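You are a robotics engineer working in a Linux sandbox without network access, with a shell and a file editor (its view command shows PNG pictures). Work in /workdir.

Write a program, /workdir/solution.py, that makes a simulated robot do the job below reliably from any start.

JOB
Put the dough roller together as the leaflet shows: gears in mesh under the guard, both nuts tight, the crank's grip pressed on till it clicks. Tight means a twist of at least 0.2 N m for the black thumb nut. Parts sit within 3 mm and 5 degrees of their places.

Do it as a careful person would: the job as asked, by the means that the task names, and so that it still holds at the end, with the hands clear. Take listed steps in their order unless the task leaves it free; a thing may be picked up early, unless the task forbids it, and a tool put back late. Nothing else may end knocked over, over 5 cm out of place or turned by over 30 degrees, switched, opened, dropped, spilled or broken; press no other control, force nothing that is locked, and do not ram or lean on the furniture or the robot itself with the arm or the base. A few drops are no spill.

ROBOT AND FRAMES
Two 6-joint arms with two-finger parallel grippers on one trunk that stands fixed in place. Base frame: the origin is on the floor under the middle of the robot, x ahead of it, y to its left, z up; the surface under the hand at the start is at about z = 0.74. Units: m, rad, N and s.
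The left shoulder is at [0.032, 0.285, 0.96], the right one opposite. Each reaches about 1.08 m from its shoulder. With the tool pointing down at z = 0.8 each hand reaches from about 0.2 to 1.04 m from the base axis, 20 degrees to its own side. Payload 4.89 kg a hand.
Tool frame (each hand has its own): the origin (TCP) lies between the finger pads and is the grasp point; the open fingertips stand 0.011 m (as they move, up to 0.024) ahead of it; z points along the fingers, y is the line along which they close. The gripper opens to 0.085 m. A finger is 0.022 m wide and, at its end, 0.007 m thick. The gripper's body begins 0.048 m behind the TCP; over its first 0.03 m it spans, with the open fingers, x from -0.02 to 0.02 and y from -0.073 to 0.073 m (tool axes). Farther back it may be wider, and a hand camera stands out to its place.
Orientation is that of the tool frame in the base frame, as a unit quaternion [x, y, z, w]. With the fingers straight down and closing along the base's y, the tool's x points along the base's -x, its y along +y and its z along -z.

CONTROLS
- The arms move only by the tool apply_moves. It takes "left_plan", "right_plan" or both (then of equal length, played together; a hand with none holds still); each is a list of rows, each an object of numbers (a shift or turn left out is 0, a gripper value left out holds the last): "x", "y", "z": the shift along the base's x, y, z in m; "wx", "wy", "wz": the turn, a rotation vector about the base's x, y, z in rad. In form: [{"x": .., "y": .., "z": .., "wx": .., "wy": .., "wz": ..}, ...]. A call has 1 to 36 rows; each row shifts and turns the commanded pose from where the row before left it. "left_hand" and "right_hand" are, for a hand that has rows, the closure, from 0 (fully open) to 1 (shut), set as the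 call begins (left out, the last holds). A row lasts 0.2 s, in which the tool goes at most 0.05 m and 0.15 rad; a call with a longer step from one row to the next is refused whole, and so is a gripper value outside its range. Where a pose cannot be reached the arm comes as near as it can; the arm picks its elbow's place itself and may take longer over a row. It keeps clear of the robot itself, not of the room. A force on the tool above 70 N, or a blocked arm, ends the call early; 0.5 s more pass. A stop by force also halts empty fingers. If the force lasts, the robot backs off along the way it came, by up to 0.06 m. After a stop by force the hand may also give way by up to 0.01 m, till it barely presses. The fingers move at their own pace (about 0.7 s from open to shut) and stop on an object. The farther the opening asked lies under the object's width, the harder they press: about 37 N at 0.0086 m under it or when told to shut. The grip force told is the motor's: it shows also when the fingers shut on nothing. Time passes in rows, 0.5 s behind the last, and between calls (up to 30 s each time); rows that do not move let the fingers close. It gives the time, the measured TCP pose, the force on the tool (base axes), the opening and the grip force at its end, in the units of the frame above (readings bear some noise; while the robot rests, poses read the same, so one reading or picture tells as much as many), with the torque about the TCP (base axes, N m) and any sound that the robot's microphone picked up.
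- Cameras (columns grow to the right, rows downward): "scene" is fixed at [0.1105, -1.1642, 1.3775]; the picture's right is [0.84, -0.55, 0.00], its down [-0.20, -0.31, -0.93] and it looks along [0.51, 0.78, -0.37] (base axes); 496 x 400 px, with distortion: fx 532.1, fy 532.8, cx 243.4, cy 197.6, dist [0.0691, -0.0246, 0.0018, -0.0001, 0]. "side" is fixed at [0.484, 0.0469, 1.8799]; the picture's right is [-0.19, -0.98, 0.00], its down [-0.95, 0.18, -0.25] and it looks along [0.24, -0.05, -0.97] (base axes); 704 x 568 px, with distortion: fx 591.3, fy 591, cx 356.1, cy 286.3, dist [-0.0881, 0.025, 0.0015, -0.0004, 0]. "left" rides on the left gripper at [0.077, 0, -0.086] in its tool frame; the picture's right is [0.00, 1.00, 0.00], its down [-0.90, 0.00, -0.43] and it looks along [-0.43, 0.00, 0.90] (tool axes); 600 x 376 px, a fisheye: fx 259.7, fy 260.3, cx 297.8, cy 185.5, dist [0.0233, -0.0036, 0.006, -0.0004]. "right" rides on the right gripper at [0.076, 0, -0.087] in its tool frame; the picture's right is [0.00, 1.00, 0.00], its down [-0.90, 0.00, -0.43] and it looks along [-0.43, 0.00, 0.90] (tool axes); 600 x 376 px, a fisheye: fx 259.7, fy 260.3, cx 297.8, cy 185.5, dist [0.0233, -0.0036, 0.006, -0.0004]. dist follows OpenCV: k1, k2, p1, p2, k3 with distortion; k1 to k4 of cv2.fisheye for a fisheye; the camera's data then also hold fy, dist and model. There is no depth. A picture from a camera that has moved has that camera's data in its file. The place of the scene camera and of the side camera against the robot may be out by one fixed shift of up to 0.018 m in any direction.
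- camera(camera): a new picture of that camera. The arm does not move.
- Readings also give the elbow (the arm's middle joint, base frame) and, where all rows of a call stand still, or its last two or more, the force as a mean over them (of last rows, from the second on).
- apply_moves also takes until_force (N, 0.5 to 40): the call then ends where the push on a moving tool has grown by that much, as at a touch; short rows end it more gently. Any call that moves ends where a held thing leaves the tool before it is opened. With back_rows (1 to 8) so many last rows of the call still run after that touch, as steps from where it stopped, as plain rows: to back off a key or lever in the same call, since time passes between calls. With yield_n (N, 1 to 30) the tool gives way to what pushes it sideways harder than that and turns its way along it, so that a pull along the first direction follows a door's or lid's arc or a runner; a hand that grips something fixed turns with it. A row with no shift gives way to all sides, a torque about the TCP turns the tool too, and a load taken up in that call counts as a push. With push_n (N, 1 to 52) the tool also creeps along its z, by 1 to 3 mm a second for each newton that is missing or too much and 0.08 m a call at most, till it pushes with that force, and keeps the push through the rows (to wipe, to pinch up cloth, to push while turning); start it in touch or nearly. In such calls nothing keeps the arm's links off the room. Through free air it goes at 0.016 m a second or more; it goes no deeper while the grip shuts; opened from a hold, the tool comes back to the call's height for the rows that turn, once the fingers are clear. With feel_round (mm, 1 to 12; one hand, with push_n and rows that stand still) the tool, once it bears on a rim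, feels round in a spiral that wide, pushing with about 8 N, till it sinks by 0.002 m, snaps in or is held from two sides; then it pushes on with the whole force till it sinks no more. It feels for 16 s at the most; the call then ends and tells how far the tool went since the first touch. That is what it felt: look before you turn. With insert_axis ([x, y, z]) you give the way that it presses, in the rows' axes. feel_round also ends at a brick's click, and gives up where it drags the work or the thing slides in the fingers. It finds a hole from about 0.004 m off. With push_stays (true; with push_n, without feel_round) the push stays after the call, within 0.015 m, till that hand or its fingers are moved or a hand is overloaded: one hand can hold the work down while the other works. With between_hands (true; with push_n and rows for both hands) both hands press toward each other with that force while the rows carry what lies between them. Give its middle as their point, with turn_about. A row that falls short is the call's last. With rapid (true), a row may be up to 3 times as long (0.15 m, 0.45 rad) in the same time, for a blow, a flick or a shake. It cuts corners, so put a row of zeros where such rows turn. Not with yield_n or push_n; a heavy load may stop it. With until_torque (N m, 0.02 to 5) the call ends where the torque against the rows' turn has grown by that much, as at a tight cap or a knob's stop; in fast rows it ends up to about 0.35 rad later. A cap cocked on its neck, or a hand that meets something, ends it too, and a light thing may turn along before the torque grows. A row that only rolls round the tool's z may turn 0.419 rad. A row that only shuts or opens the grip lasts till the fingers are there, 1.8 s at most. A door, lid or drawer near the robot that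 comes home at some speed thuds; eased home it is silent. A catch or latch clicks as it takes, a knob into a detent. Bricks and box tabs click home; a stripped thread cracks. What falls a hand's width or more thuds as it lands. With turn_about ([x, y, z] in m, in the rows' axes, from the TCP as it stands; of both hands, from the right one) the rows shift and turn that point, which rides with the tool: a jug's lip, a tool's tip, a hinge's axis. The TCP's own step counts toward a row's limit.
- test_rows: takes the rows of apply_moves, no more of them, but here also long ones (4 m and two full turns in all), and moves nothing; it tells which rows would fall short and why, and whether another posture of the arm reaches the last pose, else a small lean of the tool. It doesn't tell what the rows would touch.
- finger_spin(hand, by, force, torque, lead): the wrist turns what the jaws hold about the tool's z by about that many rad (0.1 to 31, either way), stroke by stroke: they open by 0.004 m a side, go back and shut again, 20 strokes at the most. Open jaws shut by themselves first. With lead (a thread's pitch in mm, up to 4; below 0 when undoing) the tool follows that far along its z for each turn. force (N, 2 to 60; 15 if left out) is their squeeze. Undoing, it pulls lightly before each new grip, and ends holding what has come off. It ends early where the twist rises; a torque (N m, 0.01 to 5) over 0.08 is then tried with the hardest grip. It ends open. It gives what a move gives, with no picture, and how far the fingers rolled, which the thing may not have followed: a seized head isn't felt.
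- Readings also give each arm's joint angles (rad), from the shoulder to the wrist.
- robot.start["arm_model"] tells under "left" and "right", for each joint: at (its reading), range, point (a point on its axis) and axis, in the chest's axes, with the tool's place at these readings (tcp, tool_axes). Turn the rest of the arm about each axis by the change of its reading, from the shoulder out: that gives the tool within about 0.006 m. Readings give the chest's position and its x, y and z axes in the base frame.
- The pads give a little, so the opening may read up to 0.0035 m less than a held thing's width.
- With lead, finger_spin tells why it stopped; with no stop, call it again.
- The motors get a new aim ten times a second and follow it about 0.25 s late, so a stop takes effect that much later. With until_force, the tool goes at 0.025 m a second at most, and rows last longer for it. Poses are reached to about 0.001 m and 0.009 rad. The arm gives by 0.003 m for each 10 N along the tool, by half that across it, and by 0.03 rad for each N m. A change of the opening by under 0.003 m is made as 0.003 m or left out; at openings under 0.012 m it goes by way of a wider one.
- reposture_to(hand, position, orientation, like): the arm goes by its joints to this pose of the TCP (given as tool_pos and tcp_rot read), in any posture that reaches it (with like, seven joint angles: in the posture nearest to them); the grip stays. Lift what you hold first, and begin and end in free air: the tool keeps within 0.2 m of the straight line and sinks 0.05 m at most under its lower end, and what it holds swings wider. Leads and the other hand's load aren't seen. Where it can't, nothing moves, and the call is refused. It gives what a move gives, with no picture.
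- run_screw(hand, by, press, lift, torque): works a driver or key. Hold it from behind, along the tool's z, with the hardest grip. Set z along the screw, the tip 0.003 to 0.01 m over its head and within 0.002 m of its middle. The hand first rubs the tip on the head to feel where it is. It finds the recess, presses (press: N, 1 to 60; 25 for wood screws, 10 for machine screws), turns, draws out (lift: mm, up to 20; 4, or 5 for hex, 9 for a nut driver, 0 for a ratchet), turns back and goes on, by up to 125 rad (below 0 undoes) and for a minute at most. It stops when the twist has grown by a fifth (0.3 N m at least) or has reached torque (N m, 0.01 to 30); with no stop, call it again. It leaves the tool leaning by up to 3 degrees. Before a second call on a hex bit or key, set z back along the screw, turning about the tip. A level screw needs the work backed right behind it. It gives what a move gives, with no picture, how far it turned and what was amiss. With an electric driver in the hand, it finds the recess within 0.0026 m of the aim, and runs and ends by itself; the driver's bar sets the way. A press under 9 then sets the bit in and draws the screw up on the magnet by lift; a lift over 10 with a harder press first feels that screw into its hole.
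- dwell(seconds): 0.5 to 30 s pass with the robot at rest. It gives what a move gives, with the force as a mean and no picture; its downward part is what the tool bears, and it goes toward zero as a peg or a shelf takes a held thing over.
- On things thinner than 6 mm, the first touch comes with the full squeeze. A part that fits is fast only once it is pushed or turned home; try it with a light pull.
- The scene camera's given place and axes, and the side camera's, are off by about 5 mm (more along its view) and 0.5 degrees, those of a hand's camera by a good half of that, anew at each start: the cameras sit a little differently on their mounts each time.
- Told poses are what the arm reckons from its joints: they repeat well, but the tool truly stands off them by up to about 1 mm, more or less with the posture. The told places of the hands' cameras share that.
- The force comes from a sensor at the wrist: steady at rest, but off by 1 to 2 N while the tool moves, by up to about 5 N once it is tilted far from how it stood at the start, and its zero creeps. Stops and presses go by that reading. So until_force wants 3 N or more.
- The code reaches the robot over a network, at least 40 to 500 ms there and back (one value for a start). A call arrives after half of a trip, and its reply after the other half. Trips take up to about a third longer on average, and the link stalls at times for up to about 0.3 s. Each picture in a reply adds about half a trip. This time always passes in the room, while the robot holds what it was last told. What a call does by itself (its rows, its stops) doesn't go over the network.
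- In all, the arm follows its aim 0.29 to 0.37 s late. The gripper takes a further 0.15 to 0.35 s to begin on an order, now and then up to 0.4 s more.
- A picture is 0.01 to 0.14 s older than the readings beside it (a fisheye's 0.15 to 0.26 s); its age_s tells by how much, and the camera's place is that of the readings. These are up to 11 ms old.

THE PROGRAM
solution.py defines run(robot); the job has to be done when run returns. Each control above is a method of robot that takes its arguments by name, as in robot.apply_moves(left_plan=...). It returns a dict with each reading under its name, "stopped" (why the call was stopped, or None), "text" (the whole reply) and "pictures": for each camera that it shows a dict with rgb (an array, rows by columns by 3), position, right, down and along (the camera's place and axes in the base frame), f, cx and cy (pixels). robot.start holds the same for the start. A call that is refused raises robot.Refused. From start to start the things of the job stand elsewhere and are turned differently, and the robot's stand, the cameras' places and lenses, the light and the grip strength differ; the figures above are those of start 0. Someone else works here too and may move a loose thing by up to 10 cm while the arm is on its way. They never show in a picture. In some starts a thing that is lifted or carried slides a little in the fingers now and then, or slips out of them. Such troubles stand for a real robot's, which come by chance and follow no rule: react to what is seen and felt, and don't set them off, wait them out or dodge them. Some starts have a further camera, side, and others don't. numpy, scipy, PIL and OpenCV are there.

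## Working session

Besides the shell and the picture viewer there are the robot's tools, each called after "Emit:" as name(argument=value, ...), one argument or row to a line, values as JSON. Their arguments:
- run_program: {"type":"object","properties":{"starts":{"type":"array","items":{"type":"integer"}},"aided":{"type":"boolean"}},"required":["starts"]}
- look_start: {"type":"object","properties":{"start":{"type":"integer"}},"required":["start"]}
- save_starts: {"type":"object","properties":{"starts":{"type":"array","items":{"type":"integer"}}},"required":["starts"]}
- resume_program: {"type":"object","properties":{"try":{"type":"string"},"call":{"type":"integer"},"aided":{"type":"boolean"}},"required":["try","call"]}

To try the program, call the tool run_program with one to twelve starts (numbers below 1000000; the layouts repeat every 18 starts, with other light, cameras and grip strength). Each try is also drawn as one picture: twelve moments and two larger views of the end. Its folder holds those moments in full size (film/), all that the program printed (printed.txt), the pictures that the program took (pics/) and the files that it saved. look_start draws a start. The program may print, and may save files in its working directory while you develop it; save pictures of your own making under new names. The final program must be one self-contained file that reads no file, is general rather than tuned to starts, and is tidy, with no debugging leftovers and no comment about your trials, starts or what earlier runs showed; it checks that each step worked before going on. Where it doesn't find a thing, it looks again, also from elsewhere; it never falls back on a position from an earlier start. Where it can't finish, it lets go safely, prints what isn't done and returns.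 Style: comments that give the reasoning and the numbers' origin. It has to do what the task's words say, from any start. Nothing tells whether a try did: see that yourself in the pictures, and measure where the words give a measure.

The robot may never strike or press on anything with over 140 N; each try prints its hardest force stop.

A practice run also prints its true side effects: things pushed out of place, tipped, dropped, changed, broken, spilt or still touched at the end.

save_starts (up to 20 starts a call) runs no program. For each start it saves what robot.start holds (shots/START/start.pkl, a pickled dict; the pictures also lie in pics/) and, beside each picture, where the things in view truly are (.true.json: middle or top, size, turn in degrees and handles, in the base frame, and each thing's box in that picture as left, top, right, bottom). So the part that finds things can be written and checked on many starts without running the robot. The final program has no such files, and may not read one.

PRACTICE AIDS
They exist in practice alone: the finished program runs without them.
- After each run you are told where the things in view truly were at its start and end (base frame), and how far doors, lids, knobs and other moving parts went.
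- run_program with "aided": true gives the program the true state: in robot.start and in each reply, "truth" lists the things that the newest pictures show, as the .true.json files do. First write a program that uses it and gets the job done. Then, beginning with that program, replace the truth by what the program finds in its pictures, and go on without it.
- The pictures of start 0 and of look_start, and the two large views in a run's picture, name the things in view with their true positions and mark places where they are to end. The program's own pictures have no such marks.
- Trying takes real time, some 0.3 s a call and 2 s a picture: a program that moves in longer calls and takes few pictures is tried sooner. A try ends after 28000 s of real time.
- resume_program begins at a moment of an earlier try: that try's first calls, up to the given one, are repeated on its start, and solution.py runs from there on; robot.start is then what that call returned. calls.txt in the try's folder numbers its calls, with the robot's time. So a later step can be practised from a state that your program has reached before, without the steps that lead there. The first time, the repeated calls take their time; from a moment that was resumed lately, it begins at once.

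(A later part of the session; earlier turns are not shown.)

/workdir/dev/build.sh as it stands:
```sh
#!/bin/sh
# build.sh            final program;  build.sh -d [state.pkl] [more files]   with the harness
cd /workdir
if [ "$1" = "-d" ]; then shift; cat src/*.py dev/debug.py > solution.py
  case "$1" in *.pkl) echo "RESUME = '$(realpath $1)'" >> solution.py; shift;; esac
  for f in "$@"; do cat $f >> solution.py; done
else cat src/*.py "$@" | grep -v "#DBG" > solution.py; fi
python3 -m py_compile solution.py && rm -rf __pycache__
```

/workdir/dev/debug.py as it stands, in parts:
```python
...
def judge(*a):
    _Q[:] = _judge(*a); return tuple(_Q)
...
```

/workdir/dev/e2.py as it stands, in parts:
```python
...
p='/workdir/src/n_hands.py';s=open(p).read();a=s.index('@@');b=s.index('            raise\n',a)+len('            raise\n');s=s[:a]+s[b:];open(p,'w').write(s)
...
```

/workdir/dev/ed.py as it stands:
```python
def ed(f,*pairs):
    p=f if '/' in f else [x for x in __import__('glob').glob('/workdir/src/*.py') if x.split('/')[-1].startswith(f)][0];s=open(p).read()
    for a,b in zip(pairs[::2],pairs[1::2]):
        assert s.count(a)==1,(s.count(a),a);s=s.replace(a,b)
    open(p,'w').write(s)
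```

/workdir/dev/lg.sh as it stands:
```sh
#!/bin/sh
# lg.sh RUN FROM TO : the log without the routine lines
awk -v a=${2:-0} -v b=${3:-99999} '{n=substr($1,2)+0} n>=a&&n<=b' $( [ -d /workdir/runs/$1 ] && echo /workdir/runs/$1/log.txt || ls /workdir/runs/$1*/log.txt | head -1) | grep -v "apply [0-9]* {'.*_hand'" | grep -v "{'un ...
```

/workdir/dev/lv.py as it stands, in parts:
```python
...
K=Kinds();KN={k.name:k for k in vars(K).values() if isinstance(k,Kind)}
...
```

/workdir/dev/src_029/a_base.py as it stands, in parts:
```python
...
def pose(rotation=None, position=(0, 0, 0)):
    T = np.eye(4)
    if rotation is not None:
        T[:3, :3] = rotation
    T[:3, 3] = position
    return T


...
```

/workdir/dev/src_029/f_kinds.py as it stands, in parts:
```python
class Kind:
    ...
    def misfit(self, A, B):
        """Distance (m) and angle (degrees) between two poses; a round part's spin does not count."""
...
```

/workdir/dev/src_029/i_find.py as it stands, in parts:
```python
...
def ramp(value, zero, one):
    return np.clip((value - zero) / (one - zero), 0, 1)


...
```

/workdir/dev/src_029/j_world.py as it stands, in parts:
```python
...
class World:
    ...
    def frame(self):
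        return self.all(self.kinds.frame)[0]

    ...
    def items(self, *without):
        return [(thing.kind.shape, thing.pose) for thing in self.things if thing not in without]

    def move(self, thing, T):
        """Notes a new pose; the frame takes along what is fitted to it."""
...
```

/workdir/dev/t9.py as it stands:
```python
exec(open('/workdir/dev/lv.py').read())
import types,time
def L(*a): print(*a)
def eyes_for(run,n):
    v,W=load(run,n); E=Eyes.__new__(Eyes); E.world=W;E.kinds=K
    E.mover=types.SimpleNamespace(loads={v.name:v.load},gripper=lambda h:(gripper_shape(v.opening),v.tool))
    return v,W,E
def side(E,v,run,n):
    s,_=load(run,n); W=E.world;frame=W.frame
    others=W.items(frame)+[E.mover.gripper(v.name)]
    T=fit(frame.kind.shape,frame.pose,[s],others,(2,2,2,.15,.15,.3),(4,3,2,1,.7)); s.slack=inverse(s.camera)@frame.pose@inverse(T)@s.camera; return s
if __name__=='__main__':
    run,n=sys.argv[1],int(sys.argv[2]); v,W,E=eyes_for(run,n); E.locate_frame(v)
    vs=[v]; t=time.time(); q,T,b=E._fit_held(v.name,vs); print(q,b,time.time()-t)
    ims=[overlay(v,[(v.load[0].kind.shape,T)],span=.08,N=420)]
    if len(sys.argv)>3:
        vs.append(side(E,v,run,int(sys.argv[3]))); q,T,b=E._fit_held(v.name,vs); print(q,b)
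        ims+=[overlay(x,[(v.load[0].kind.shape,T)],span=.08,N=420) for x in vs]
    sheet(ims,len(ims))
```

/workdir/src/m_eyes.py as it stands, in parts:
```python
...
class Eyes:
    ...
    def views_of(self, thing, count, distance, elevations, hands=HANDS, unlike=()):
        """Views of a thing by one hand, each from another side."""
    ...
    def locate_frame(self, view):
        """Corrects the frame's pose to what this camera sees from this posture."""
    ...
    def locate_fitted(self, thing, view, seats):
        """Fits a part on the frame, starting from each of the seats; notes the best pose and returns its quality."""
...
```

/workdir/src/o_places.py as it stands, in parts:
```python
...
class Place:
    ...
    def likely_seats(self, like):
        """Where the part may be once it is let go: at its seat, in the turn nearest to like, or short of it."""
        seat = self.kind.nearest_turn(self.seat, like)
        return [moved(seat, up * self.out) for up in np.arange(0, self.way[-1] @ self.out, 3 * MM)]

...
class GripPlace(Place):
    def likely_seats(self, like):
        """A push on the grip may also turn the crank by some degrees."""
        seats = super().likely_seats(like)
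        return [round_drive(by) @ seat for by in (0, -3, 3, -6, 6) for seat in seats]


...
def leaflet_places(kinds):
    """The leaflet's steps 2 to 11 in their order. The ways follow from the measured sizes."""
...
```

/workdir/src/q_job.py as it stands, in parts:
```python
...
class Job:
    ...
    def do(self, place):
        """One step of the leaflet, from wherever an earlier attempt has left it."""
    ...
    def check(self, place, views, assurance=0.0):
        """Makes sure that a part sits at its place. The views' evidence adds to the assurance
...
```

```bash
cd /workdir/dev; cat > t13.py <<'E'
exec(open('/workdir/dev/t9.py').read().split("if __name__")[0])
import re
def L(*a): pass
PL=leaflet_places(K)
for run in sys.argv[1:]:
  for d in sorted(glob.glob(f'/workdir/runs/{run}*')):
    txt=open(d+'/log.txt').read(); r=d.split('/')[-1]
    ns=sorted({int(m) for m in re.findall(r'\[(\d+)\]\s+fitted',txt)})[-1:]
    for n0 in ns:
      vs=sorted(int(f[-7:-4]) if f[-8]=='_' else int(f[-8:-4]) for f in glob.glob(d+'/v_*.pkl'))
      for n in [k for k in vs if k<=n0][-3:]:
        try: v,W,E=eyes_for(r,n); E.locate_frame(v)
        except Exception as e: print('x',e); continue
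        out=[]
        for th in W.fitted:
            if th.kind in (K.drive,K.top,K.bronze,K.keeper): continue
            P=min((p for p in PL if p.kind is th.kind),key=lambda p:th.kind.misfit(th.seat,p.seat)[0]); seat=th.seat
            q=E.locate_fitted(th,v,P.likely_seats(seat))/th.kind.clarity
            w=judge(th.kind,th.pose,[v],W.items(th))[1]
            out.append(f'{th.kind.name[-5:]} q{q:.2f} w{max(w,-99):.0f} d{th.kind.misfit(th.seat,P.seat)[0]*1e3:.1f}')
            W.move(th,W.frame.pose@seat)
        print(r[-2:],n,'|'.join(out))
E
python3 t13.py 029_start6[0-6] 2>&1 | tail -30
```

```text
60 1025 guard q1.04 w65 d0.9|plate q0.69 w23 d1.1|table q1.41 w174 d2.0|table q1.23 w35 d0.9| grip q0.66 w1 d2.9|b nut q0.96 w34 d0.8|b nut q1.04 w44 d1.1|crank q0.00 w-99 d0.0
60 1027 guard q1.14 w6 d0.2|plate q0.95 w68 d5.8|table q1.37 w67 d0.5|table q1.27 w102 d1.2| grip q1.22 w16 d0.9|b nut q1.03 w37 d1.1|b nut q1.01 w39 d0.6|crank q0.70 w1 d0.4
60 1029 guard q0.93 w57 d1.1|plate q1.01 w89 d0.6|table q0.60 w-1 d12.1|table q1.19 w156 d0.8| grip q0.91 w3 d33.1|b nut q0.80 w20 d1.1|b nut q0.91 w29 d0.9|crank q0.21 w-3 d2.9
61 714 guard q0.84 w3 d0.0|plate q0.98 w54 d0.7|table q1.30 w114 d1.0|table q1.23 w59 d0.6| grip q1.16 w15 d6.8|b nut q1.12 w48 d0.4|b nut q1.15 w48 d0.5|crank q1.11 w22 d0.2
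61 716 guard q1.25 w33 d0.2|plate q1.02 w83 d1.4|table q1.36 w59 d1.0|table q1.34 w115 d1.5| grip q0.00 w-99 d0.0|b nut q1.17 w49 d0.7|b nut q1.01 w40 d1.8|crank q0.00 w-99 d0.0
61 718 guard q1.13 w60 d0.5|plate q1.12 w96 d1.3|table q0.00 w-99 d0.0|table q1.36 w224 d1.3| grip q1.27 w47 d1.2|b nut q0.95 w38 d1.1|b nut q1.00 w37 d1.0|crank q0.84 w29 d0.6
62 608 guard q0.94 w57 d0.5|plate q0.70 w25 d0.6|table q1.03 w34 d0.2|table q1.16 w110 d0.4| grip q0.00 w-4 d24.0|b nut q1.05 w43 d1.6|b nut q0.69 w31 d0.4|crank q0.00 w-99 d0.0
62 610 guard q0.77 w16 d0.8|plate q0.73 w72 d0.9|table q1.52 w119 d0.3|table q1.27 w40 d0.5| grip q1.19 w39 d5.8|b nut q0.99 w34 d0.9|b nut q0.61 w5 d0.4|crank q0.63 w-3 d0.3
62 612 guard q0.92 w69 d0.8|plate q0.93 w70 d1.2|table q1.00 w170 d0.8|table q0.60 w-1 d0.1| grip q0.80 w2 d26.9|b nut q0.75 w16 d0.4|b nut q0.87 w29 d0.4|crank q0.85 w1 d0.1
63 721 guard q1.06 w57 d0.1|plate q1.17 w100 d0.7|table q1.27 w23 d2.1|table q1.34 w176 d0.5| grip q1.08 w32 d1.8|b nut q1.17 w49 d0.5|b nut q1.16 w51 d0.3|crank q1.01 w20 d0.5
63 723 guard q1.02 w16 d0.1|plate q1.13 w109 d0.8|table q1.34 w205 d1.2|table q1.02 w19 d0.9| grip q0.91 w25 d3.4|b nut q0.85 w24 d0.2|b nut q0.95 w32 d0.3|crank q0.81 w51 d1.3
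63 725 guard q0.45 w15 d0.1|plate q1.03 w91 d0.2|table q1.13 w33 d0.7|table q1.33 w207 d0.7| grip q0.73 w15 d1.6|b nut q1.13 w46 d0.4|b nut q0.80 w24 d1.1|crank q0.68 w41 d0.8
64 553 guard q0.57 w20 d0.4|plate q0.85 w54 d0.6|table q1.42 w53 d0.9|table q1.46 w85 d0.6| grip q0.82 w7 d0.9|b nut q1.10 w47 d0.4|b nut q0.87 w51 d0.5|crank q0.62 w13 d0.6
64 555 guard q1.14 w66 d0.7|plate q0.92 w65 d0.8|table q1.26 w46 d0.5|table q1.43 w183 d1.2| grip q0.00 w-3 d9.0|b nut q1.12 w45 d0.9|b nut q1.11 w48 d0.5|crank q0.00 w-99 d0.0
64 557 guard q1.06 w33 d0.3|plate q1.08 w91 d1.3|table q1.32 w224 d0.8|table q0.72 w0 d0.8| grip q1.15 w35 d0.6|b nut q0.89 w28 d0.4|b nut q0.92 w30 d0.5|crank q0.77 w84 d0.7
65 514 guard q0.59 w25 d0.5|plate q0.68 w22 d1.0|table q1.39 w35 d0.3|table q1.54 w187 d0.9| grip q0.91 w11 d1.9|b nut q1.06 w42 d0.4|b nut q0.74 w50 d0.5|crank q0.59 w7 d0.8
65 516 guard q1.20 w60 d1.0|plate q0.78 w41 d1.2|table q1.38 w51 d1.3|table q1.49 w112 d1.6| grip q0.13 w-3 d21.3|b nut q1.00 w39 d1.0|b nut q1.09 w47 d1.7|crank q0.00 w-99 d0.0
65 518 guard q0.75 w9 d0.2|plate q1.09 w102 d0.5|table q1.39 w203 d0.2|table q0.84 w25 d0.4| grip q0.91 w30 d0.8|b nut q0.75 w19 d0.4|b nut q0.98 w34 d0.7|crank q0.64 w28 d0.7
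66 672 guard q1.10 w74 d0.3|plate q0.82 w60 d1.0|table q1.27 w181 d0.3|table q0.92 w20 d0.4| grip q0.64 w0 d5.9|b nut q1.11 w44 d0.5|b nut q1.13 w51 d0.9|crank q0.00 w-99 d0.0
66 674 guard q1.21 w6 d0.3|plate q1.04 w86 d2.2|table q1.46 w79 d1.8|table q1.25 w105 d1.1| grip q1.20 w17 d2.7|b nut q1.12 w44 d0.2|b nut q1.14 w50 d1.8|crank q1.08 w18 d0.1
66 676 guard q1.21 w87 d0.8|plate q0.97 w79 d0.4|table q1.07 w25 d0.8|table q1.39 w199 d0.6| grip q0.00 w-99 d0.0|b nut q0.83 w22 d0.2|b nut q0.97 w37 d0.5|crank q0.00 w-99 d0.0
```

```bash
cd /workdir/dev; cat > _e.py <<'E'
from ed import ed
ed('m_', '''        self.world.move(thing, rivals[best])
        return qualities[best]
''', '''        self.world.move(thing, rivals[best])
        # A pose that is nearly hidden may match well by chance.
        return qualities[best] * ramp(weights[best], 0, 12)
''')
ed('q_', '''        """A last look at the parts that the top plate does not lock in."""
        views = self.eyes.views_of(self.world.frame, 3, 0.33, (40, 60))
        for place in self.places[[place.kind for place in self.places].index(self.kinds.guard):]:
            if place.filled:
                self.check(place, views, assurance=0.5)
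            else:
                self.do(place)
''', '''        """A last look at the parts that the nuts do not lock in, as a hand may have brushed them since."""
        kinds, views = self.kinds, self.eyes.views_of(self.world.frame, 3, 0.33, (40, 60))
        for place in self.places:
            if not place.filled:
                self.do(place)
            elif place.kind in (kinds.guard, kinds.table, kinds.crank, kinds.grip):
                self.check(place, views, assurance=0.5)
''')
E
python3 _e.py; cd ..; dev/build.sh -d; cd dev; (python3 dry.py 0 2 4 6 8 10 12 14 16 > dry_a.txt 2>&1 &) ; python3 dry.py 1 3 5 7 9 11 13 15 17 > dry_b.txt 2>&1; sleep 20; cat dry_a.txt dry_b.txt | cut -c1-60; grep -c -E "FAIL|NOHOLD|NOSIDE|Error" dry_a.txt dry_b.txt
```

```text
0 317 110 902s cpu26 gri:l4>4 fra:l10 fra:r20 rol:l8>8 blo:r
2 308 106 871s cpu28 rol:l8>8 blo:r0>0 blo:r15>15 rol:l8>8 k
4 308 106 867s cpu24 rol:l8>8 blo:l0>0 blo:l0>0 rol:l8>8 kee
6 314 108 886s cpu22 fra:l10 fra:r30 rol:l8>8 blo:r0>0 blo:l
8 283 98 793s cpu24 rol:l8>8 blo:l0>0 blo:r0>0 rol:l8>8 kee:
10 283 100 771s cpu20 fra:l10 fra:r0 rol:l8>8 blo:r0>0 blo:l
12 323 108 910s cpu23 fra:l20 fra:r20 rol:l8>8 blo:l0>0 blo:
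14 273 98 738s cpu20 rol:l8>8 blo:r0>0 blo:r15>15 rol:l15>0 
16 259 94 715s cpu20 rol:l8>8 blo:r0>0 blo:r0>0 rol:l8>8 kee
1 260 94 726s cpu21 rol:l8>8 blo:r0>0 blo:r30>30 rol:l8>8 ke
3 317 108 864s cpu35 fra:l10 fra:r0 rol:r8>8 blo:l0>0 blo:l0
5 285 100 782s cpu23 fra:l10 fra:r10 rol:l8>8 blo:l0>0 blo:r
7 278 98 777s cpu24 rol:l8>8 blo:l0>0 blo:r0>0 rol:l8>8 kee:
9 278 98 777s cpu23 rol:l8>8 blo:l0>0 blo:r15>15 rol:l8>8 ke
11 273 98 759s cpu20 rol:l0>0 blo:r0>0 blo:r15>15 rol:l15>0 
13 302 104 844s cpu27 fra:l10 fra:r0 rol:l8>8 blo:l0>0 blo:r
15 269 98 732s cpu20 rol:l0>0 blo:r0>0 blo:l0>0 rol:l15>0 ke
17 321 108 872s cpu23 fra:l0 fra:r10 rol:l8>8 blo:l0>0 blo:r
dry_a.txt:0
dry_b.txt:0
```

```bash
cd /workdir; for s in 61 62 63 66; do echo "== $s"; grep -E "SETBACK|SLID|FIND|found|SITE|ASIDE|NUDGE|END|REFUSED" runs/029_start$s/log.txt | cut -c1-200; done
```

```text
== 61
[72] SITE stay cpu12
[551]   HELD 2 38 52 SLID [-1.66 -1.2   1.69  1.21 -0.61  1.68] 1.01 1.14
[606] SETBACK the crank does not go in < do fill fit_in enter >
[719] END t=2315.2 cpu167 ['snap']
== 62
[73] SITE stay cpu14
[324] SETBACK the hand has not got the thumb nut < do fill take grab >
[334] FIND AGAIN thumb nut
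[344]   found [-47.79  42.09  -0.  ] [ -0.02  -0.   -14.99]
[613] END t=2022.8 cpu127 ['snap']
== 63
[72] SITE stay cpu11
[140] SETBACK the bronze block is not where it was < do fill take grab >
[149] FIND AGAIN bronze block
[159]   found [-62.71 -49.33  -0.03] [  0.04  -0.   179.91]
[401] SETBACK stopped in row 31 (right hand): the held thing left the tool; the commanded pose is now the measured one < do fill fit_in go >
[408] FIND AGAIN dough table
[418]   found [-83.98 -11.14  11.01] [ -3.77 -90.22   6.26]
[418] FIND AGAIN dough table
[428]   found [0.19 0.24 0.29] [ 0.24 -0.06 -0.01]
[439]   HELD 1 -62 152 SLID [-12.76   0.48  13.55  -0.68  -1.43   0.12] 0.31 1.02
[441]   HELD 2 -91 239 SLID [-11.43  -0.19  11.25   1.12  -1.44   1.08] 0.34 1.14
[446] SETBACK the dough table has slid too far in the fingers < do fill fit_in line_up >
[587] SETBACK stopped in row 26 (right hand): the held thing left the tool; the commanded pose is now the measured one < do fill fit_in go >
[594] FIND AGAIN crank grip
[656]   found [ -53.65 -429.93   -2.5 ] [  -0.64    5.62 -177.55]
[660] FIND AGAIN crank grip
[670]   found [-0.02  0.01 -0.3 ] [ -1.49 -25.35  -1.9 ]
[726] END t=2620.5 cpu277 ['snap']
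== 66
[74] SITE [-80. -20.   0.] [ -0.  -0. -80.] cpu12
[504] SETBACK the crank is not where it was < do fill take grab >
[521] FIND AGAIN crank
[531]   found [ 31.25 -72.93  -0.  ] [0.   0.01 4.7 ]
[677] END t=2232.4 cpu127 ['snap']
```

```bash
cd /workdir; dev/lg.sh 029_start61 545 640 190 | grep -v "apply_moves\|^\[[0-9]*\] *camera" | head -90
```

```text
[546] settle 3 [ 0.1 0.19 -0.09] [-0.07 0.07 0.04]
[547] . apply 29 {'uf': 8.0} t=1859.1 F[-3.8 -1.2 1.7] M[ 0. -0.21 -0.15] w24.1 stopped in row 10 (left hand): FORCE
[547] enter [ 0. 0. 0. 122.17] 19.0
[549] frame q1.16 [0.03 0.06 0.03] [0. 0. 0.]
[549] HELD 1 9 12 [ 1.61 -0.02 -1.61 0.04 1.43 0.03] 0.9 0.98
[551] side 551 [ 27.3 -247.56 84.88] [ 0.85 -0.02 -0.31 0.05 -0.05 -0.07]
[551] HELD 2 38 52 SLID [-1.66 -1.2 1.69 1.21 -0.61 1.68] 1.01 1.14
[551] held q1.14 [-1.56 -1.39 1.58] [ 1.29 -0.61 1.45]
[554] settle 3 [ 0.52 -0.54 0.2 ] [ 0.16 -0.24 0.12]
[555] frame q1.11 [ 0.18 -0.04 -0.04] [-0. 0.02 0.06]
[555] HELD 1 15 15 [ 0.05 0.02 -1.39 -0.01 -1.03 0.01] 1.08 1.05
[555] held q1.08 [ 0.18 -0.12 0.12] [-0.03 0.42 0.25]
[558] settle 3 [ 0.81 -0.11 -0.63] [-0.22 0.01 0.01]
[559] . apply 29 {'uf': 8.0} t=1881.7 F[-4.2 0.4 1.7] M[-0.07 -0.18 -0.15] w24.1 stopped in row 10 (left hand): FORCE
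[559] enter [ 0. 0. 0. -122.17] 17.7
[561] frame q1.09 [0.03 0.06 0.02] [ 0.01 -0. -0.04]
[561] HELD 1 13 14 [-0.08 0.01 -1.16 -0.01 -1.03 -0. ] 1.03 1.02
[563] side 563 [ 26.94 -248.17 85.07] [ 0.52 -0.11 -0.22 0.03 -0.03 -0.08]
[563] HELD 2 50 50 [-0.02 -0.05 0.02 0.01 0.01 -0.08] 1.09 1.08
[563] held q1.09 [-0.33 0.09 0.43] [-0.05 -0.14 0.12]
[566] settle 3 [-0.07 -0.19 -0.45] [-0.1 -0. 0.05]
[567] frame q0.99 [-0.17 0.49 -0.12] [-0. -0.01 0.06]
[567] HELD 1 10 13 doubt [-0.15 -0.69 0.15 0.56 0.01 0.67] 0.95 1.03
[569] side 569 [ 26.59 -248.28 85.09] [ 0.53 -0.23 -0.57 0.04 -0.03 -0. ]
[569] HELD 2 44 46 [-0.37 -0.69 0.37 0.53 -0.17 0.61] 1.06 1.08
[569] held q1.06 [ 0.38 0.42 -0.65] [-0.19 -0.03 -0.29]
[570] settle 1 [-0.1 0.1 0.09] [-0.21 -0.01 -0.22]
[571] . apply 29 {'uf': 8.0} t=1905.3 F[-4.1 0.2 0.4] M[-0.02 -0.29 -0.18] w24.1 stopped in row 13 (left hand): FORCE
[571] enter [0. 0. 0.9 0. ] 15.9
[573] frame q1.01 [ 0.22 -0.29 0.04] [-0. -0. 0.03]
[573] HELD 1 11 11 [ 0.34 0.02 -0.41 -0.01 0.07 0.02] 0.91 0.9
[575] side 575 [ 26.67 -248.62 85.62] [ 0.26 -0.21 -0.62 0.04 -0.04 -0.09]
[575] HELD 2 49 44 [ 1.03 1.25 -1. -0.71 0.27 -1.23] 1.11 1.04
[575] held q1.11 [ 0.08 -0.01 -0.12] [-0.03 0.07 -0. ]
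[577] settle 2 [ 0.26 -0.01 0.09] [ 0.06 -0.13 0.09]
[578] frame q0.94 [-0.3 -0.12 0.19] [ 0. -0. 0.04]
[578] HELD 1 13 12 [ 0.17 0.01 -0.22 -0.02 0.03 0. ] 0.97 0.96
[578] held q0.97 [ 0.06 1.22 -0.01] [-1.06 0.11 -1.21]
[581] settle 3 [-0.44 0.47 -0.06] [0.02 0.02 0.07]
[582] frame q1.00 [ 0.15 0.09 -0.05] [ 0. -0. 0.03]
[582] HELD 1 11 12 [ 0.12 -0. -0.18 0.02 0.01 -0.01] 0.97 0.96
[582] held q0.97 [ 0.01 0.1 -0.08] [-0.31 -0.05 -0.06]
[583] settle 1 [ 0.08 -0.19 -0.01] [-0.22 -0.06 0.15]
[584] . apply 29 {'uf': 8.0} t=1928.7 F[-4.6 -0.3 1.3] M[ 0.03 -0.27 -0.13] w24.1 stopped in row 11 (left hand): FORCE
[584] enter [ 0. 0. -0.9 0. ] 17.7
[586] frame q1.03 [-0.28 0.01 0.06] [-0. 0. 0.01]
[586] HELD 1 12 12 [ 0.06 0.01 -0.15 0. -0.04 -0. ] 0.96 0.96
[588] side 588 [ 26.2 -248.11 85.72] [ 1.03 -0.53 -0.03 0.03 -0.02 -0.13]
[588] HELD 2 43 44 [ 0.01 0.03 -0.01 -0.02 0. 0.05] 1.04 1.05
[588] held q1.04 [ 0.88 -0.04 -0.69] [ 0.08 0.33 -0.09]
[590] settle 2 [-0.01 -0.24 0.19] [ 0.18 0.23 -0.1 ]
[591] frame q1.03 [ 0.28 0.16 -0.06] [-0. -0. -0.01]
[591] HELD 1 12 11 [-0.91 0.06 -0.47 -0.05 -1.53 0.03] 0.97 0.92
[591] held q0.97 [-0.37 -0.01 -0.02] [-0.15 -0.22 0.05]
[592] settle 1 [0.09 0.22 0.35] [-0.22 0.26 -0.19]
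[593] . apply 29 {'uf': 8.0} t=1946.0 F[-3.3 -0.1 1.3] M[-0.04 -0.23 -0.16] w24.1 stopped in row 13 (left hand): FORCE
[593] enter [0. 0.9 0. 0. ] 16.3
[595] frame q1.05 [ 0.1 -0.22 0.11] [-0. 0. -0.]
[595] HELD 1 10 10 [-0.26 -0. 0.37 -0.02 -0.02 0.01] 0.92 0.92
[597] side 597 [ 26.06 -247.74 85.5 ] [ 0.46 -0.3 -0.36 0.05 -0.06 -0.17]
[597] HELD 2 45 45 [-0. -0.03 0. -0.11 0.01 0.01] 1.04 1.03
[597] held q1.04 [ 0.72 0.01 -0.51] [ 0.23 0.19 -0.05]
[599] settle 2 [0.14 0.14 0.05] [-0.33 0.06 -0.14]
[600] frame q1.05 [-0.3 -0.06 -0.13] [ 0.01 -0.01 0.08]
[600] HELD 1 11 11 [-1.17 0.02 1.69 -0.08 -0.18 0.07] 0.95 0.96
[600] held q0.95 [-0.35 0. 0.15] [-0.16 0.03 0. ]
[603] settle 3 [0.18 0. 0.26] [-0.08 0.17 -0.06]
[604] . apply 29 {'uf': 8.0} t=1966.7 F[-4.3 -0.6 1.2] M[-0.04 -0.18 -0.15] w24.1 stopped in row 9 (left hand): FORCE
[604] enter [ 0. -0.9 0. 0. ] 19.8
[606] SETBACK the crank does not go in < do fill fit_in enter >
[606] set_down left [ 726.55 -151.96 739.99]
[609] HELD 1 20 23 doubt [-1.32 -0. 1.75 -0.15 -0.33 0.21] 1.13 1.23
[609] held q1.13 [-0.16 -1.58 0.25] [1.24 0.14 1.53]
[611] . apply 22 {'uf': 5.0} t=1993.5 F[ 0.7 4. -0.4] M[-0.48 0.19 0.11] w24.1 stopped in row 21 (left hand): FORCE
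[618] measure frame [616, 618] True q1.12 lead30 [ 0.35 -0.17 0.02] [-0.02 0. -0.39]
[618] STEP do crank t=2010.9 cpu151
[620] frame q1.10 [ 0.26 -0.13 0.15] [ 0.02 0.01 -0.04]
[622] frame q1.12 [-0.16 -0.25 -0.07] [0.01 0.01 0.09]
[624] frame q1.09 [-0.31 -0.07 -0.12] [ 0.01 -0. 0.07]
[624] hexagon roll 9.0
[629] measure crank [627, 629] True q0.81 lead87 [ 0.85 -0.91 -0.01] [-0. 0.01 -0.4 ]
[629] grab left crank lean45 w23.9 play9 [ 2.83 0. 10.17]
[634] measure crank [634] True q1.12 lead88 [-0.42 -0.65 -0.01] [-0.01 0.01 0.41]
[640] frame q0.91 [-0.74 0.45 -0.25] [-0.02 -0.01 0.01]
[640] HELD 1 51 58 [ 0.5 0.01 0.81 -0. -1.98 0.07] 0.58 0.57
```

```bash
cd /workdir; dev/lg.sh 029_start62 312 346 190 | head -50; cat src/n_hands.py
```

```text
[316] measure thumb nut [314, 316] True q1.00 lead49 [0.54 0.26 0.01] [0. 0. 0.05]
[316] grab left thumb nut lean0 w25.9 play9 [0. 0. 4.7]
[319] measure thumb nut [319] True q1.10 lead55 [ 0.36 -0.56 0. ] [0.01 0. 0.01]
[324] SETBACK the hand has not got the thumb nut < do fill take grab >
[329] measure frame [327, 329] True q1.11 lead30 [-1.2 1.02 -0.02] [-0.01 -0.05 -0.14]
[329] STEP do thumb nut at the gears' end t=924.6 cpu85
[334] measure thumb nut [331, 334] False q0.00 lead55 [0. 0. 0.] [0. 0. 0.]
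[334] FIND AGAIN thumb nut
[344] measure thumb nut [342, 344] True q1.02 lead22 [-0.29 0.14 -0.01] [-0. 0. 0.]
[344] found [-47.79 42.09 -0. ] [ -0.02 -0. -14.99]
[344] grab left thumb nut lean15 w25.9 play9 [0.65 0. 7.29]


# ---------------------------------------------------------------------------------------------
# Taking parts and setting them down
# ---------------------------------------------------------------------------------------------

class Handler:
    """Takes parts, sets them down on free spots, and turns them over there where that is needed."""

    # The lightest touch that the wrist's sensor tells from its own error in motion.
    TOUCH = 5.0

    def __init__(self, arms, world, mover, eyes):
        self.arms, self.world, self.mover, self.eyes = arms, world, mover, eyes
        # For each hand, the number of the grasp that it last took.
        self.grasps = {}
        # For each hand, a list of the stop at which it last took something; empty if that had fallen there.
        self.origins = {}

    def guarded(self, hand, goal, step=0.005, force=TOUCH + 2):
        """A straight move that expects to meet nothing."""
        stopped = self.arms.slide(hand, goal, step, until_force=force)
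        if stopped:
            raise Setback(stopped)

    def free_stops(self, thing, keep_out=()):
        """Stops for a thing on the few best free spots of the table, lying and turned every way."""
        world, kind, rests = self.world, thing.kind, thing.kind.rests
        items = world.items(thing)
        x, y = np.meshgrid(*(np.arange(low, high, 0.02) for low, high in zip(*world.AREA)))
        spots = np.c_[x.ravel(), y.ravel(), np.full(x.size, FLOOR)]
        spots = spots[world.inland(spots) > 0.6 * kind.shape.radius]
        room = np.min([shape.distance(apply(inverse(T), spots + height * EZ))
                       for shape, T in [*items, *keep_out] for height in (0.004, 0.025)], 0)
        room -= np.linalg.norm(np.ptp(apply(rests[0], kind.shape.corners), axis=0)[:2]) / 2
        # Good spots leave room for a leaning hand, and lie where both arms reach with ease.
        tools = moved(np.tile(DOWN, (len(spots), 1, 1)), spots + 0.05 * EZ)
        reach = sum(np.minimum(strain(joints_for(hand, tools)), 1.5) for hand in HANDS)
        costs = np.where(room > 0.012, reach - 40 * np.minimum(room, 0.09)
                         + 3 * np.linalg.norm(spots[:, :2] - (0.55, 0), axis=1), np.inf)
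        stops = []
        for _ in range(4):
            spot = spots[costs.argmin()]
            if np.isfinite(costs.min()):
                for rest in rests:
                    poses = []
                    for T in (shift(*spot) @ S @ rest for S in spun(EZ, 12)):
                        poses += [] if any(kind.alike(T, other) for other in poses) else [T]
                    stops += [Stop(kind, T, items).shun(self.mover.wariness) for T in poses]
            costs[np.linalg.norm(spots - spot, axis=1) < 0.12] = np.inf
        return stops

    def plan(self, thing, start, goal):
        """The first carry of the best chain from start to the goal, or None."""
        _, chain = best_chain(start.shun(self.mover.wariness), goal.shun(self.mover.wariness),
                              lambda _: self.free_stops(thing))
        return chain[0] if chain else None

    def grab(self, hand, thing, j, play, alone=True):
        """Closes the hand on a thing with its grasp j, after a last look at it from just before."""
        arms, back = self.arms, shift(z=-Stop.RUN_IN)
        grasp, width = thing.kind.grasps[j], thing.kind.widths[j]
        if alone:
            self.mover.park(OTHER[hand])
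        arms.open_to(hand, min(width + 2 * play, FULL_OPENING))
        self.mover.go(hand, thing.pose @ grasp @ back, alone)
        view, planned = self.mover.look(hand), thing.pose
        if thing is self.world.frame or thing.seat is not None:
            self.eyes.locate_frame(view)
        elif not self.eyes.measure(thing, [view], 3) or gap_between(thing.pose, planned)[1] > 25:
            self.mover.troubles.append(planned @ grasp)
            raise Setback(f"the {thing.kind.name} is not where it was")
        tool = thing.pose @ grasp
        try:
            self.guarded(hand, tool @ back)
            self.guarded(hand, tool)
            arms.open_to(hand, 0)
            if not self._spans(hand, thing.kind.spans[j]) or arms.opening(hand) > width + 2 * MM:
                raise Setback(f"the hand has not got the {thing.kind.name}")
        except Setback:
            self.mover.troubles.append(tool)
            self.withdraw(hand, width + 2 * play)
            raise

    def withdraw(self, hand, opening):
        """Opens the hand and draws it back along its fingers."""
        self.mover.loads[hand] = None
        self.arms.open_to(hand, min(opening, FULL_OPENING))
        self.arms.slide(hand, self.arms.aim[hand] @ shift(z=-Stop.RUN_IN), 0.012)

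    def take(self, thing, start, h, j):
        hand, kind = HANDS[h], thing.kind
        thing.pose, play = start.choice(h, j)
        self.grab(hand, thing, j, play)
        # The fingers centre and square the part; along their pads it stays as far off as the arm was.
        x, _, z = (inverse(thing.pose @ kind.grasps[j]) @ self.arms.tool(hand))[:3, 3]
        self.mover.loads[hand] = thing, shift(-x, 0, -z) @ inverse(kind.grasps[j])
        self.grasps[hand], self.origins[hand] = j, [] if thing.fallen else [start]
        thing.fallen, tool = False, self.arms.aim[hand]
        try:
            for by in start.way[::-1]:
                # The heaviest part weighs 5 N, and that counts as a push.
                self.guarded(hand, moved(tool, by), force=20)
        except Setback:
            if self.keeps(hand):
                # It has caught or turned in the fingers: it goes back, to be taken in another way.
                self.mover.troubles.append(tool)
                self.arms.slide(hand, tool, 0.005, until_force=self.TOUCH + 2)
                self.release(hand, play)
            raise

    def release(self, hand, play):
        thing, in_hand = self.mover.loads[hand]
        thing.pose = self.arms.tool(hand) @ in_hand
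        self.withdraw(hand, thing.kind.widths[self.grasps[hand]] + 2 * play)

    def set_down(self, hand, stop):
        thing, in_hand = self.mover.loads[hand]
        T, play = stop.choice(HANDS.index(hand), self.grasps[hand])
        self.mover.go(hand, moved(T, stop.way[0]) @ inverse(in_hand))
        with contextlib.suppress(Setback):
            self.eyes.locate_held(hand, self.mover.look(hand))
        tool = T @ inverse(self.mover.loads[hand][1])
        for by in stop.way:
            self.guarded(hand, moved(tool, by))
        self.arms.slide(hand, moved(tool, -0.004 * EZ), 0.0025, until_force=self.TOUCH)
        thing.fallen = not self.holds(hand)
        if not self.keeps(hand):
            raise Setback(f"the {thing.kind.name} has slipped")
        self.release(hand, play)
        thing.pose = T

    def set_aside(self, thing, keep_out):
        """Puts a part that is in the way on a free spot; tells whether there was one that it could be taken to."""
        self.eyes.inspect(thing)
        start = taking_stop(thing, self.world.items(thing)).shun(self.mover.wariness)
        _, chain = plan_carries(start, self.free_stops(thing, keep_out) or [start])
        if not chain or chain[0][1] is start:
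            return False
        _, stop, h, j = chain[0]
        self.take(thing, start, h, j)
        self.set_down(HANDS[h], stop)
        self.eyes.inspect(thing)
        return True

    def _nudges(self, thing):
        """The ways to push a part that the hand has room for: cost, hand, the tool's start and its shift."""
        world, kind, items = self.world, thing.kind, self.world.items(thing)
        points, obstacles = apply(thing.pose, kind.shape.corners), Obstacles(items)
        tips = Touch(list(nudging_tips(np.ptp(points[:, 2]) / MM)))
        for side in sideways(thing, items):
            ahead, way = unit(side), side + Touch.SHORT * MM * unit(side)
            behind = thing.middle + ((points - thing.middle) @ ahead).min() * ahead
            first = pose(axes_from(EZ, np.cross(EZ, ahead)), (*behind[:2], points[:, 2].min()))
            cost, chain = plan_carries(Stop(tips, first, world.items(), ()).shun(self.mover.wariness),
                                       [Stop(tips, moved(first, way), items, [-way])])
            if chain and world.inland(thing.middle + side) > min(0.03, world.inland(thing.middle)):
                # It should end where it can be taken, or at least with more room over it.
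                cost += min(Stop(kind, moved(thing.pose, side), items).cheapest()[0], 12)
                cost -= 100 * obstacles.clearance(np.r_[thing.middle + side + 0.09 * EZ, 0.05])
                yield cost, HANDS[chain[0][2]], first @ tips.grasps[chain[0][3]], way

    def nudge(self, thing):
        """Pushes a part that the fingers cannot get round to a more open spot, with the shut fingertips."""
        _, hand, tool, way = min(self._nudges(thing), key=lambda nudge: nudge[0], default=(None,) * 4)
        if hand is None:
            raise Setback(f"no hand can get at the {thing.kind.name}")
        self.mover.park(OTHER[hand])
        self.arms.open_to(hand, 0)
        self.mover.go(hand, tool @ shift(z=-Stop.RUN_IN))
        self.mover.troubles.append(tool)
        try:
            self.guarded(hand, tool)
            self.arms.slide(hand, moved(tool, way), 0.004, until_force=self.TOUCH + 3)
            thing.pose, thing.fallen = moved(thing.pose, (self.arms.tool(hand) - tool)[:3, 3]), True
            self.arms.slide(hand, tool, 0.008)
        finally:
            self.withdraw(hand, 0)

    def _spans(self, hand, width):
        """Whether the fingers are on something that wide. The pads give by up to 3.5 mm."""
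        return bool(self.arms.opening(hand) > max(width - 4.5 * MM, width / 2))

    def holds(self, hand):
        """Whether the hand has a load, and still has it as it took it."""
        load = self.mover.loads[hand]
        slipped = "left the tool" in str(self.arms.reading["stopped"])
        return bool(load) and not slipped and self._spans(hand, load[0].kind.spans[self.grasps[hand]])

    def keeps(self, hand):
        """Whether the hand has a load in any way: one that has slid may be caught again by a narrower part."""
        if self.mover.loads[hand] and not self.holds(hand):
            # The fingers may still be closing.
            self.arms.follow({hand: [self.arms.aim[hand]]}, rest=5)
        return bool(self.mover.loads[hand]) and self.arms.opening(hand) > 2 * MM

    def _resting_stops(self, hand):
        """The stops at which the held part can be let go: where it was taken, then the best free ones."""
        thing, h, j = self.mover.loads[hand][0], HANDS.index(hand), self.grasps[hand]
        origins = self.origins[hand] if self.holds(hand) else []
        for stop in origins + sorted(self.free_stops(thing), key=lambda stop: stop.best[h, j]):
            while np.isfinite(stop.best[h, j]) and not stop.settled(h, j):
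                pass
            if np.isfinite(stop.best[h, j]):
                yield stop

    def empty_hands(self):
        """After a setback: sets down what is still held, and notes what has fallen."""
        for hand in HANDS:
            for stop in itertools.islice(self._resting_stops(hand), 4) if self.keeps(hand) else ():
                with contextlib.suppress(Setback):
                    self.set_down(hand, stop)
                if not self.keeps(hand):
                    break
            if self.keeps(hand):
                raise Setback(f"the {self.mover.loads[hand][0].kind.name} cannot be set down")
            if self.mover.loads[hand]:
                thing, in_hand = self.mover.loads[hand]
                thing.pose, thing.fallen, self.mover.loads[hand] = self.arms.tool(hand) @ in_hand, True, None
                thing.pose = self.world.dropped(thing)

    def let_go(self, hand):
        """The last resort: lowers the held part right where it is until something bears it."""
        height = self.arms.aim[hand][2, 3] - FLOOR
        self.arms.slide(hand, moved(self.arms.aim[hand], -height * EZ), 0.004, until_force=self.TOUCH)
        self.release(hand, Stop.PLAYS[0])
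```

```bash
cd /workdir; grep -E "hexagon|  enter|crank [-0-9]|SETBACK|STEP do crank" runs/029_start61/log.txt | tail -22 | cut -c1-150; for r in runs/029_start* runs/024_start*; do echo -n "${r:5}: "; sed -n '/STEP do crank t/,/STEP do crank.s/p' $r/log.txt | grep -E "hexagon|  enter" | sed 's/\[[0-9]*\] *//; s/hexagon roll/H/; s/enter//; s/  */ /g' | tr '\n' ';' | cut -c1-260; echo; done
```

```text
[518]   enter [ 0.    0.    0.   61.09] 17.7
[529]   enter [  0.     0.     0.   -61.09] 17.8
[547]   enter [  0.     0.     0.   122.17] 19.0
[559]   enter [   0.      0.      0.   -122.17] 17.7
[571]   enter [0.  0.  0.9 0. ] 15.9
[584]   enter [ 0.   0.  -0.9  0. ] 17.7
[593]   enter [0.  0.9 0.  0. ] 16.3
[604]   enter [ 0.  -0.9  0.   0. ] 19.8
[606] SETBACK the crank does not go in < do fill fit_in enter >
[618] STEP do crank t=2010.9 cpu151
[624]   hexagon roll 9.0
[653]   enter [0. 0. 0. 0.] -0.8
[655]   crank 9.2 [ 2.34  4.8   9.11  9.12  9.13 15.79 17.28] [-39.52 -31.56  78.05  78.24  78.68 -25.59 -41.18] 0.5930781547186641
[659]   crank -0.1 [-7.52 -6.13 -1.68 -1.64  3.39  5.03  9.18] [-15.78  -7.44 101.52 101.35  -0.15  -3.41 -26.77] 0.935762330268531
[659] STEP do crank's grip t=2140.5 cpu160
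[673]   crank -1.5 [-8.82 -8.8  -4.43 -1.27  1.52  3.45  6.66] [-22.52 -22.65 -28.41   9.68 -39.93 -27.59 -39.05] 0.4083302133810391
[680]   crank -1.5 [-9.04 -8.99 -4.72 -1.44  1.46  3.06  6.03] [-29.18 -29.1  -26.71  22.27 -36.8  -30.1  -42.84] 0.4111037277747804
[682]   enter [0. 0. 0. 0.] 7.6
[686]   crank -1.5 [-7.29 -6.78 -1.87 -1.84 -1.82  3.35  3.68] [-27.56 -27.09  54.58  54.47  53.92 -35.38 -37.19] 0.34099401250665223
[711]   crank -1.5 [-7.49 -6.61 -2.11 -2.07 -2.05  2.79  7.05] [-47.05 -47.27  32.93  32.99  32.81 -45.05 -68.63] 0.1404754630014662
[718]   crank -1.5 [-7.56 -7.09 -4.38 -1.54  1.46  3.01  8.21] [18.09 14.21 18.39 22.08 21.59 21.38 17.43] 1.1141069153866516
[718]   crank -1.7 [-7.31 -7.16 -4.41 -1.68  1.32  2.43  8.12] [15.85 15.63 18.36 22.17 21.49 21.67 17.  ] 1.1140484467741874
029_start57: H -4.5; [0. 0. 0. 0.] -1.6;

029_start58: H -12.0; [0. 0. 0. 0.] 0.1;

029_start59: H -6.0; [0. 0. 0. 0.] -0.9;

029_start60: H -13.5; [0. 0. 0. 0.] -2.1;

029_start61: H 7.5; [0. 0. 0. 0.] 16.1; [0. 0. 0. 0.] 18.6; [ 0. 0. 0. 61.09] 17.7; [ 0. 0. 0. -61.09] 17.8; [ 0. 0. 0. 122.17] 19.0; [ 0. 0. 0. -122.17] 17.7; [0. 0. 0.9 0. ] 15.9; [ 0. 0. -0.9 0. ] 17.7; [0. 0.9 0. 0. ] 16.3; [ 0. -0.9 0. 0. ] 19.8;H 9.0; [0. 0. 0. 0.] -

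029_start62: H 0.0; [0. 0. 0. 0.] -1.1;

029_start63: H 6.0; [0. 0. 0. 0.] -0.7;

029_start64: H 12.0; [0. 0. 0. 0.] -1.2;

029_start65: H -6.0; [0. 0. 0. 0.] -1.4;

029_start66: H -7.5;H -16.5; [0. 0. 0. 0.] 14.9; [0. 0. 0. 0.] 14.8; [ 0. 0. 0. 61.09] -2.1;

024_start42: 
024_start43: H -6.0; [0. 0. 0. 0.] -0.4;

024_start45: 
024_start46: H 12.0; [0. 0. 0. 0.] -1.1;

024_start48: H -12.0; [0. 0. 0. 0.] 14.9; [0. 0. 0. 0.] -2.1;

024_start49: H 12.0; [0. 0. 0. 0.] -1.3;

024_start50: H -7.5; [0. 0. 0. 0.] -1.2;

024_start53: H -6.0; [0. 0. 0. 0.] -1.4;

024_start54: H 7.5; [0. 0. 0. 0.] -1.7;

024_start56: H -9.0; [0. 0. 0. 0.] -0.2;
```

```bash
cd /workdir; cp -r src dev/src_030; dev/build.sh -d; tail -3 solution.py
```

```text
    J = _J[0]; L('END', f"t={J.arms.reading['clock']} cpu{time.process_time():.0f}", J.arms.sounds); pickle.dump(_state(), open(f's_{_N[0]:03d}.pkl', 'wb'))
    print('calls', _N[0], 'setbacks', _S)
RESUME = None
```

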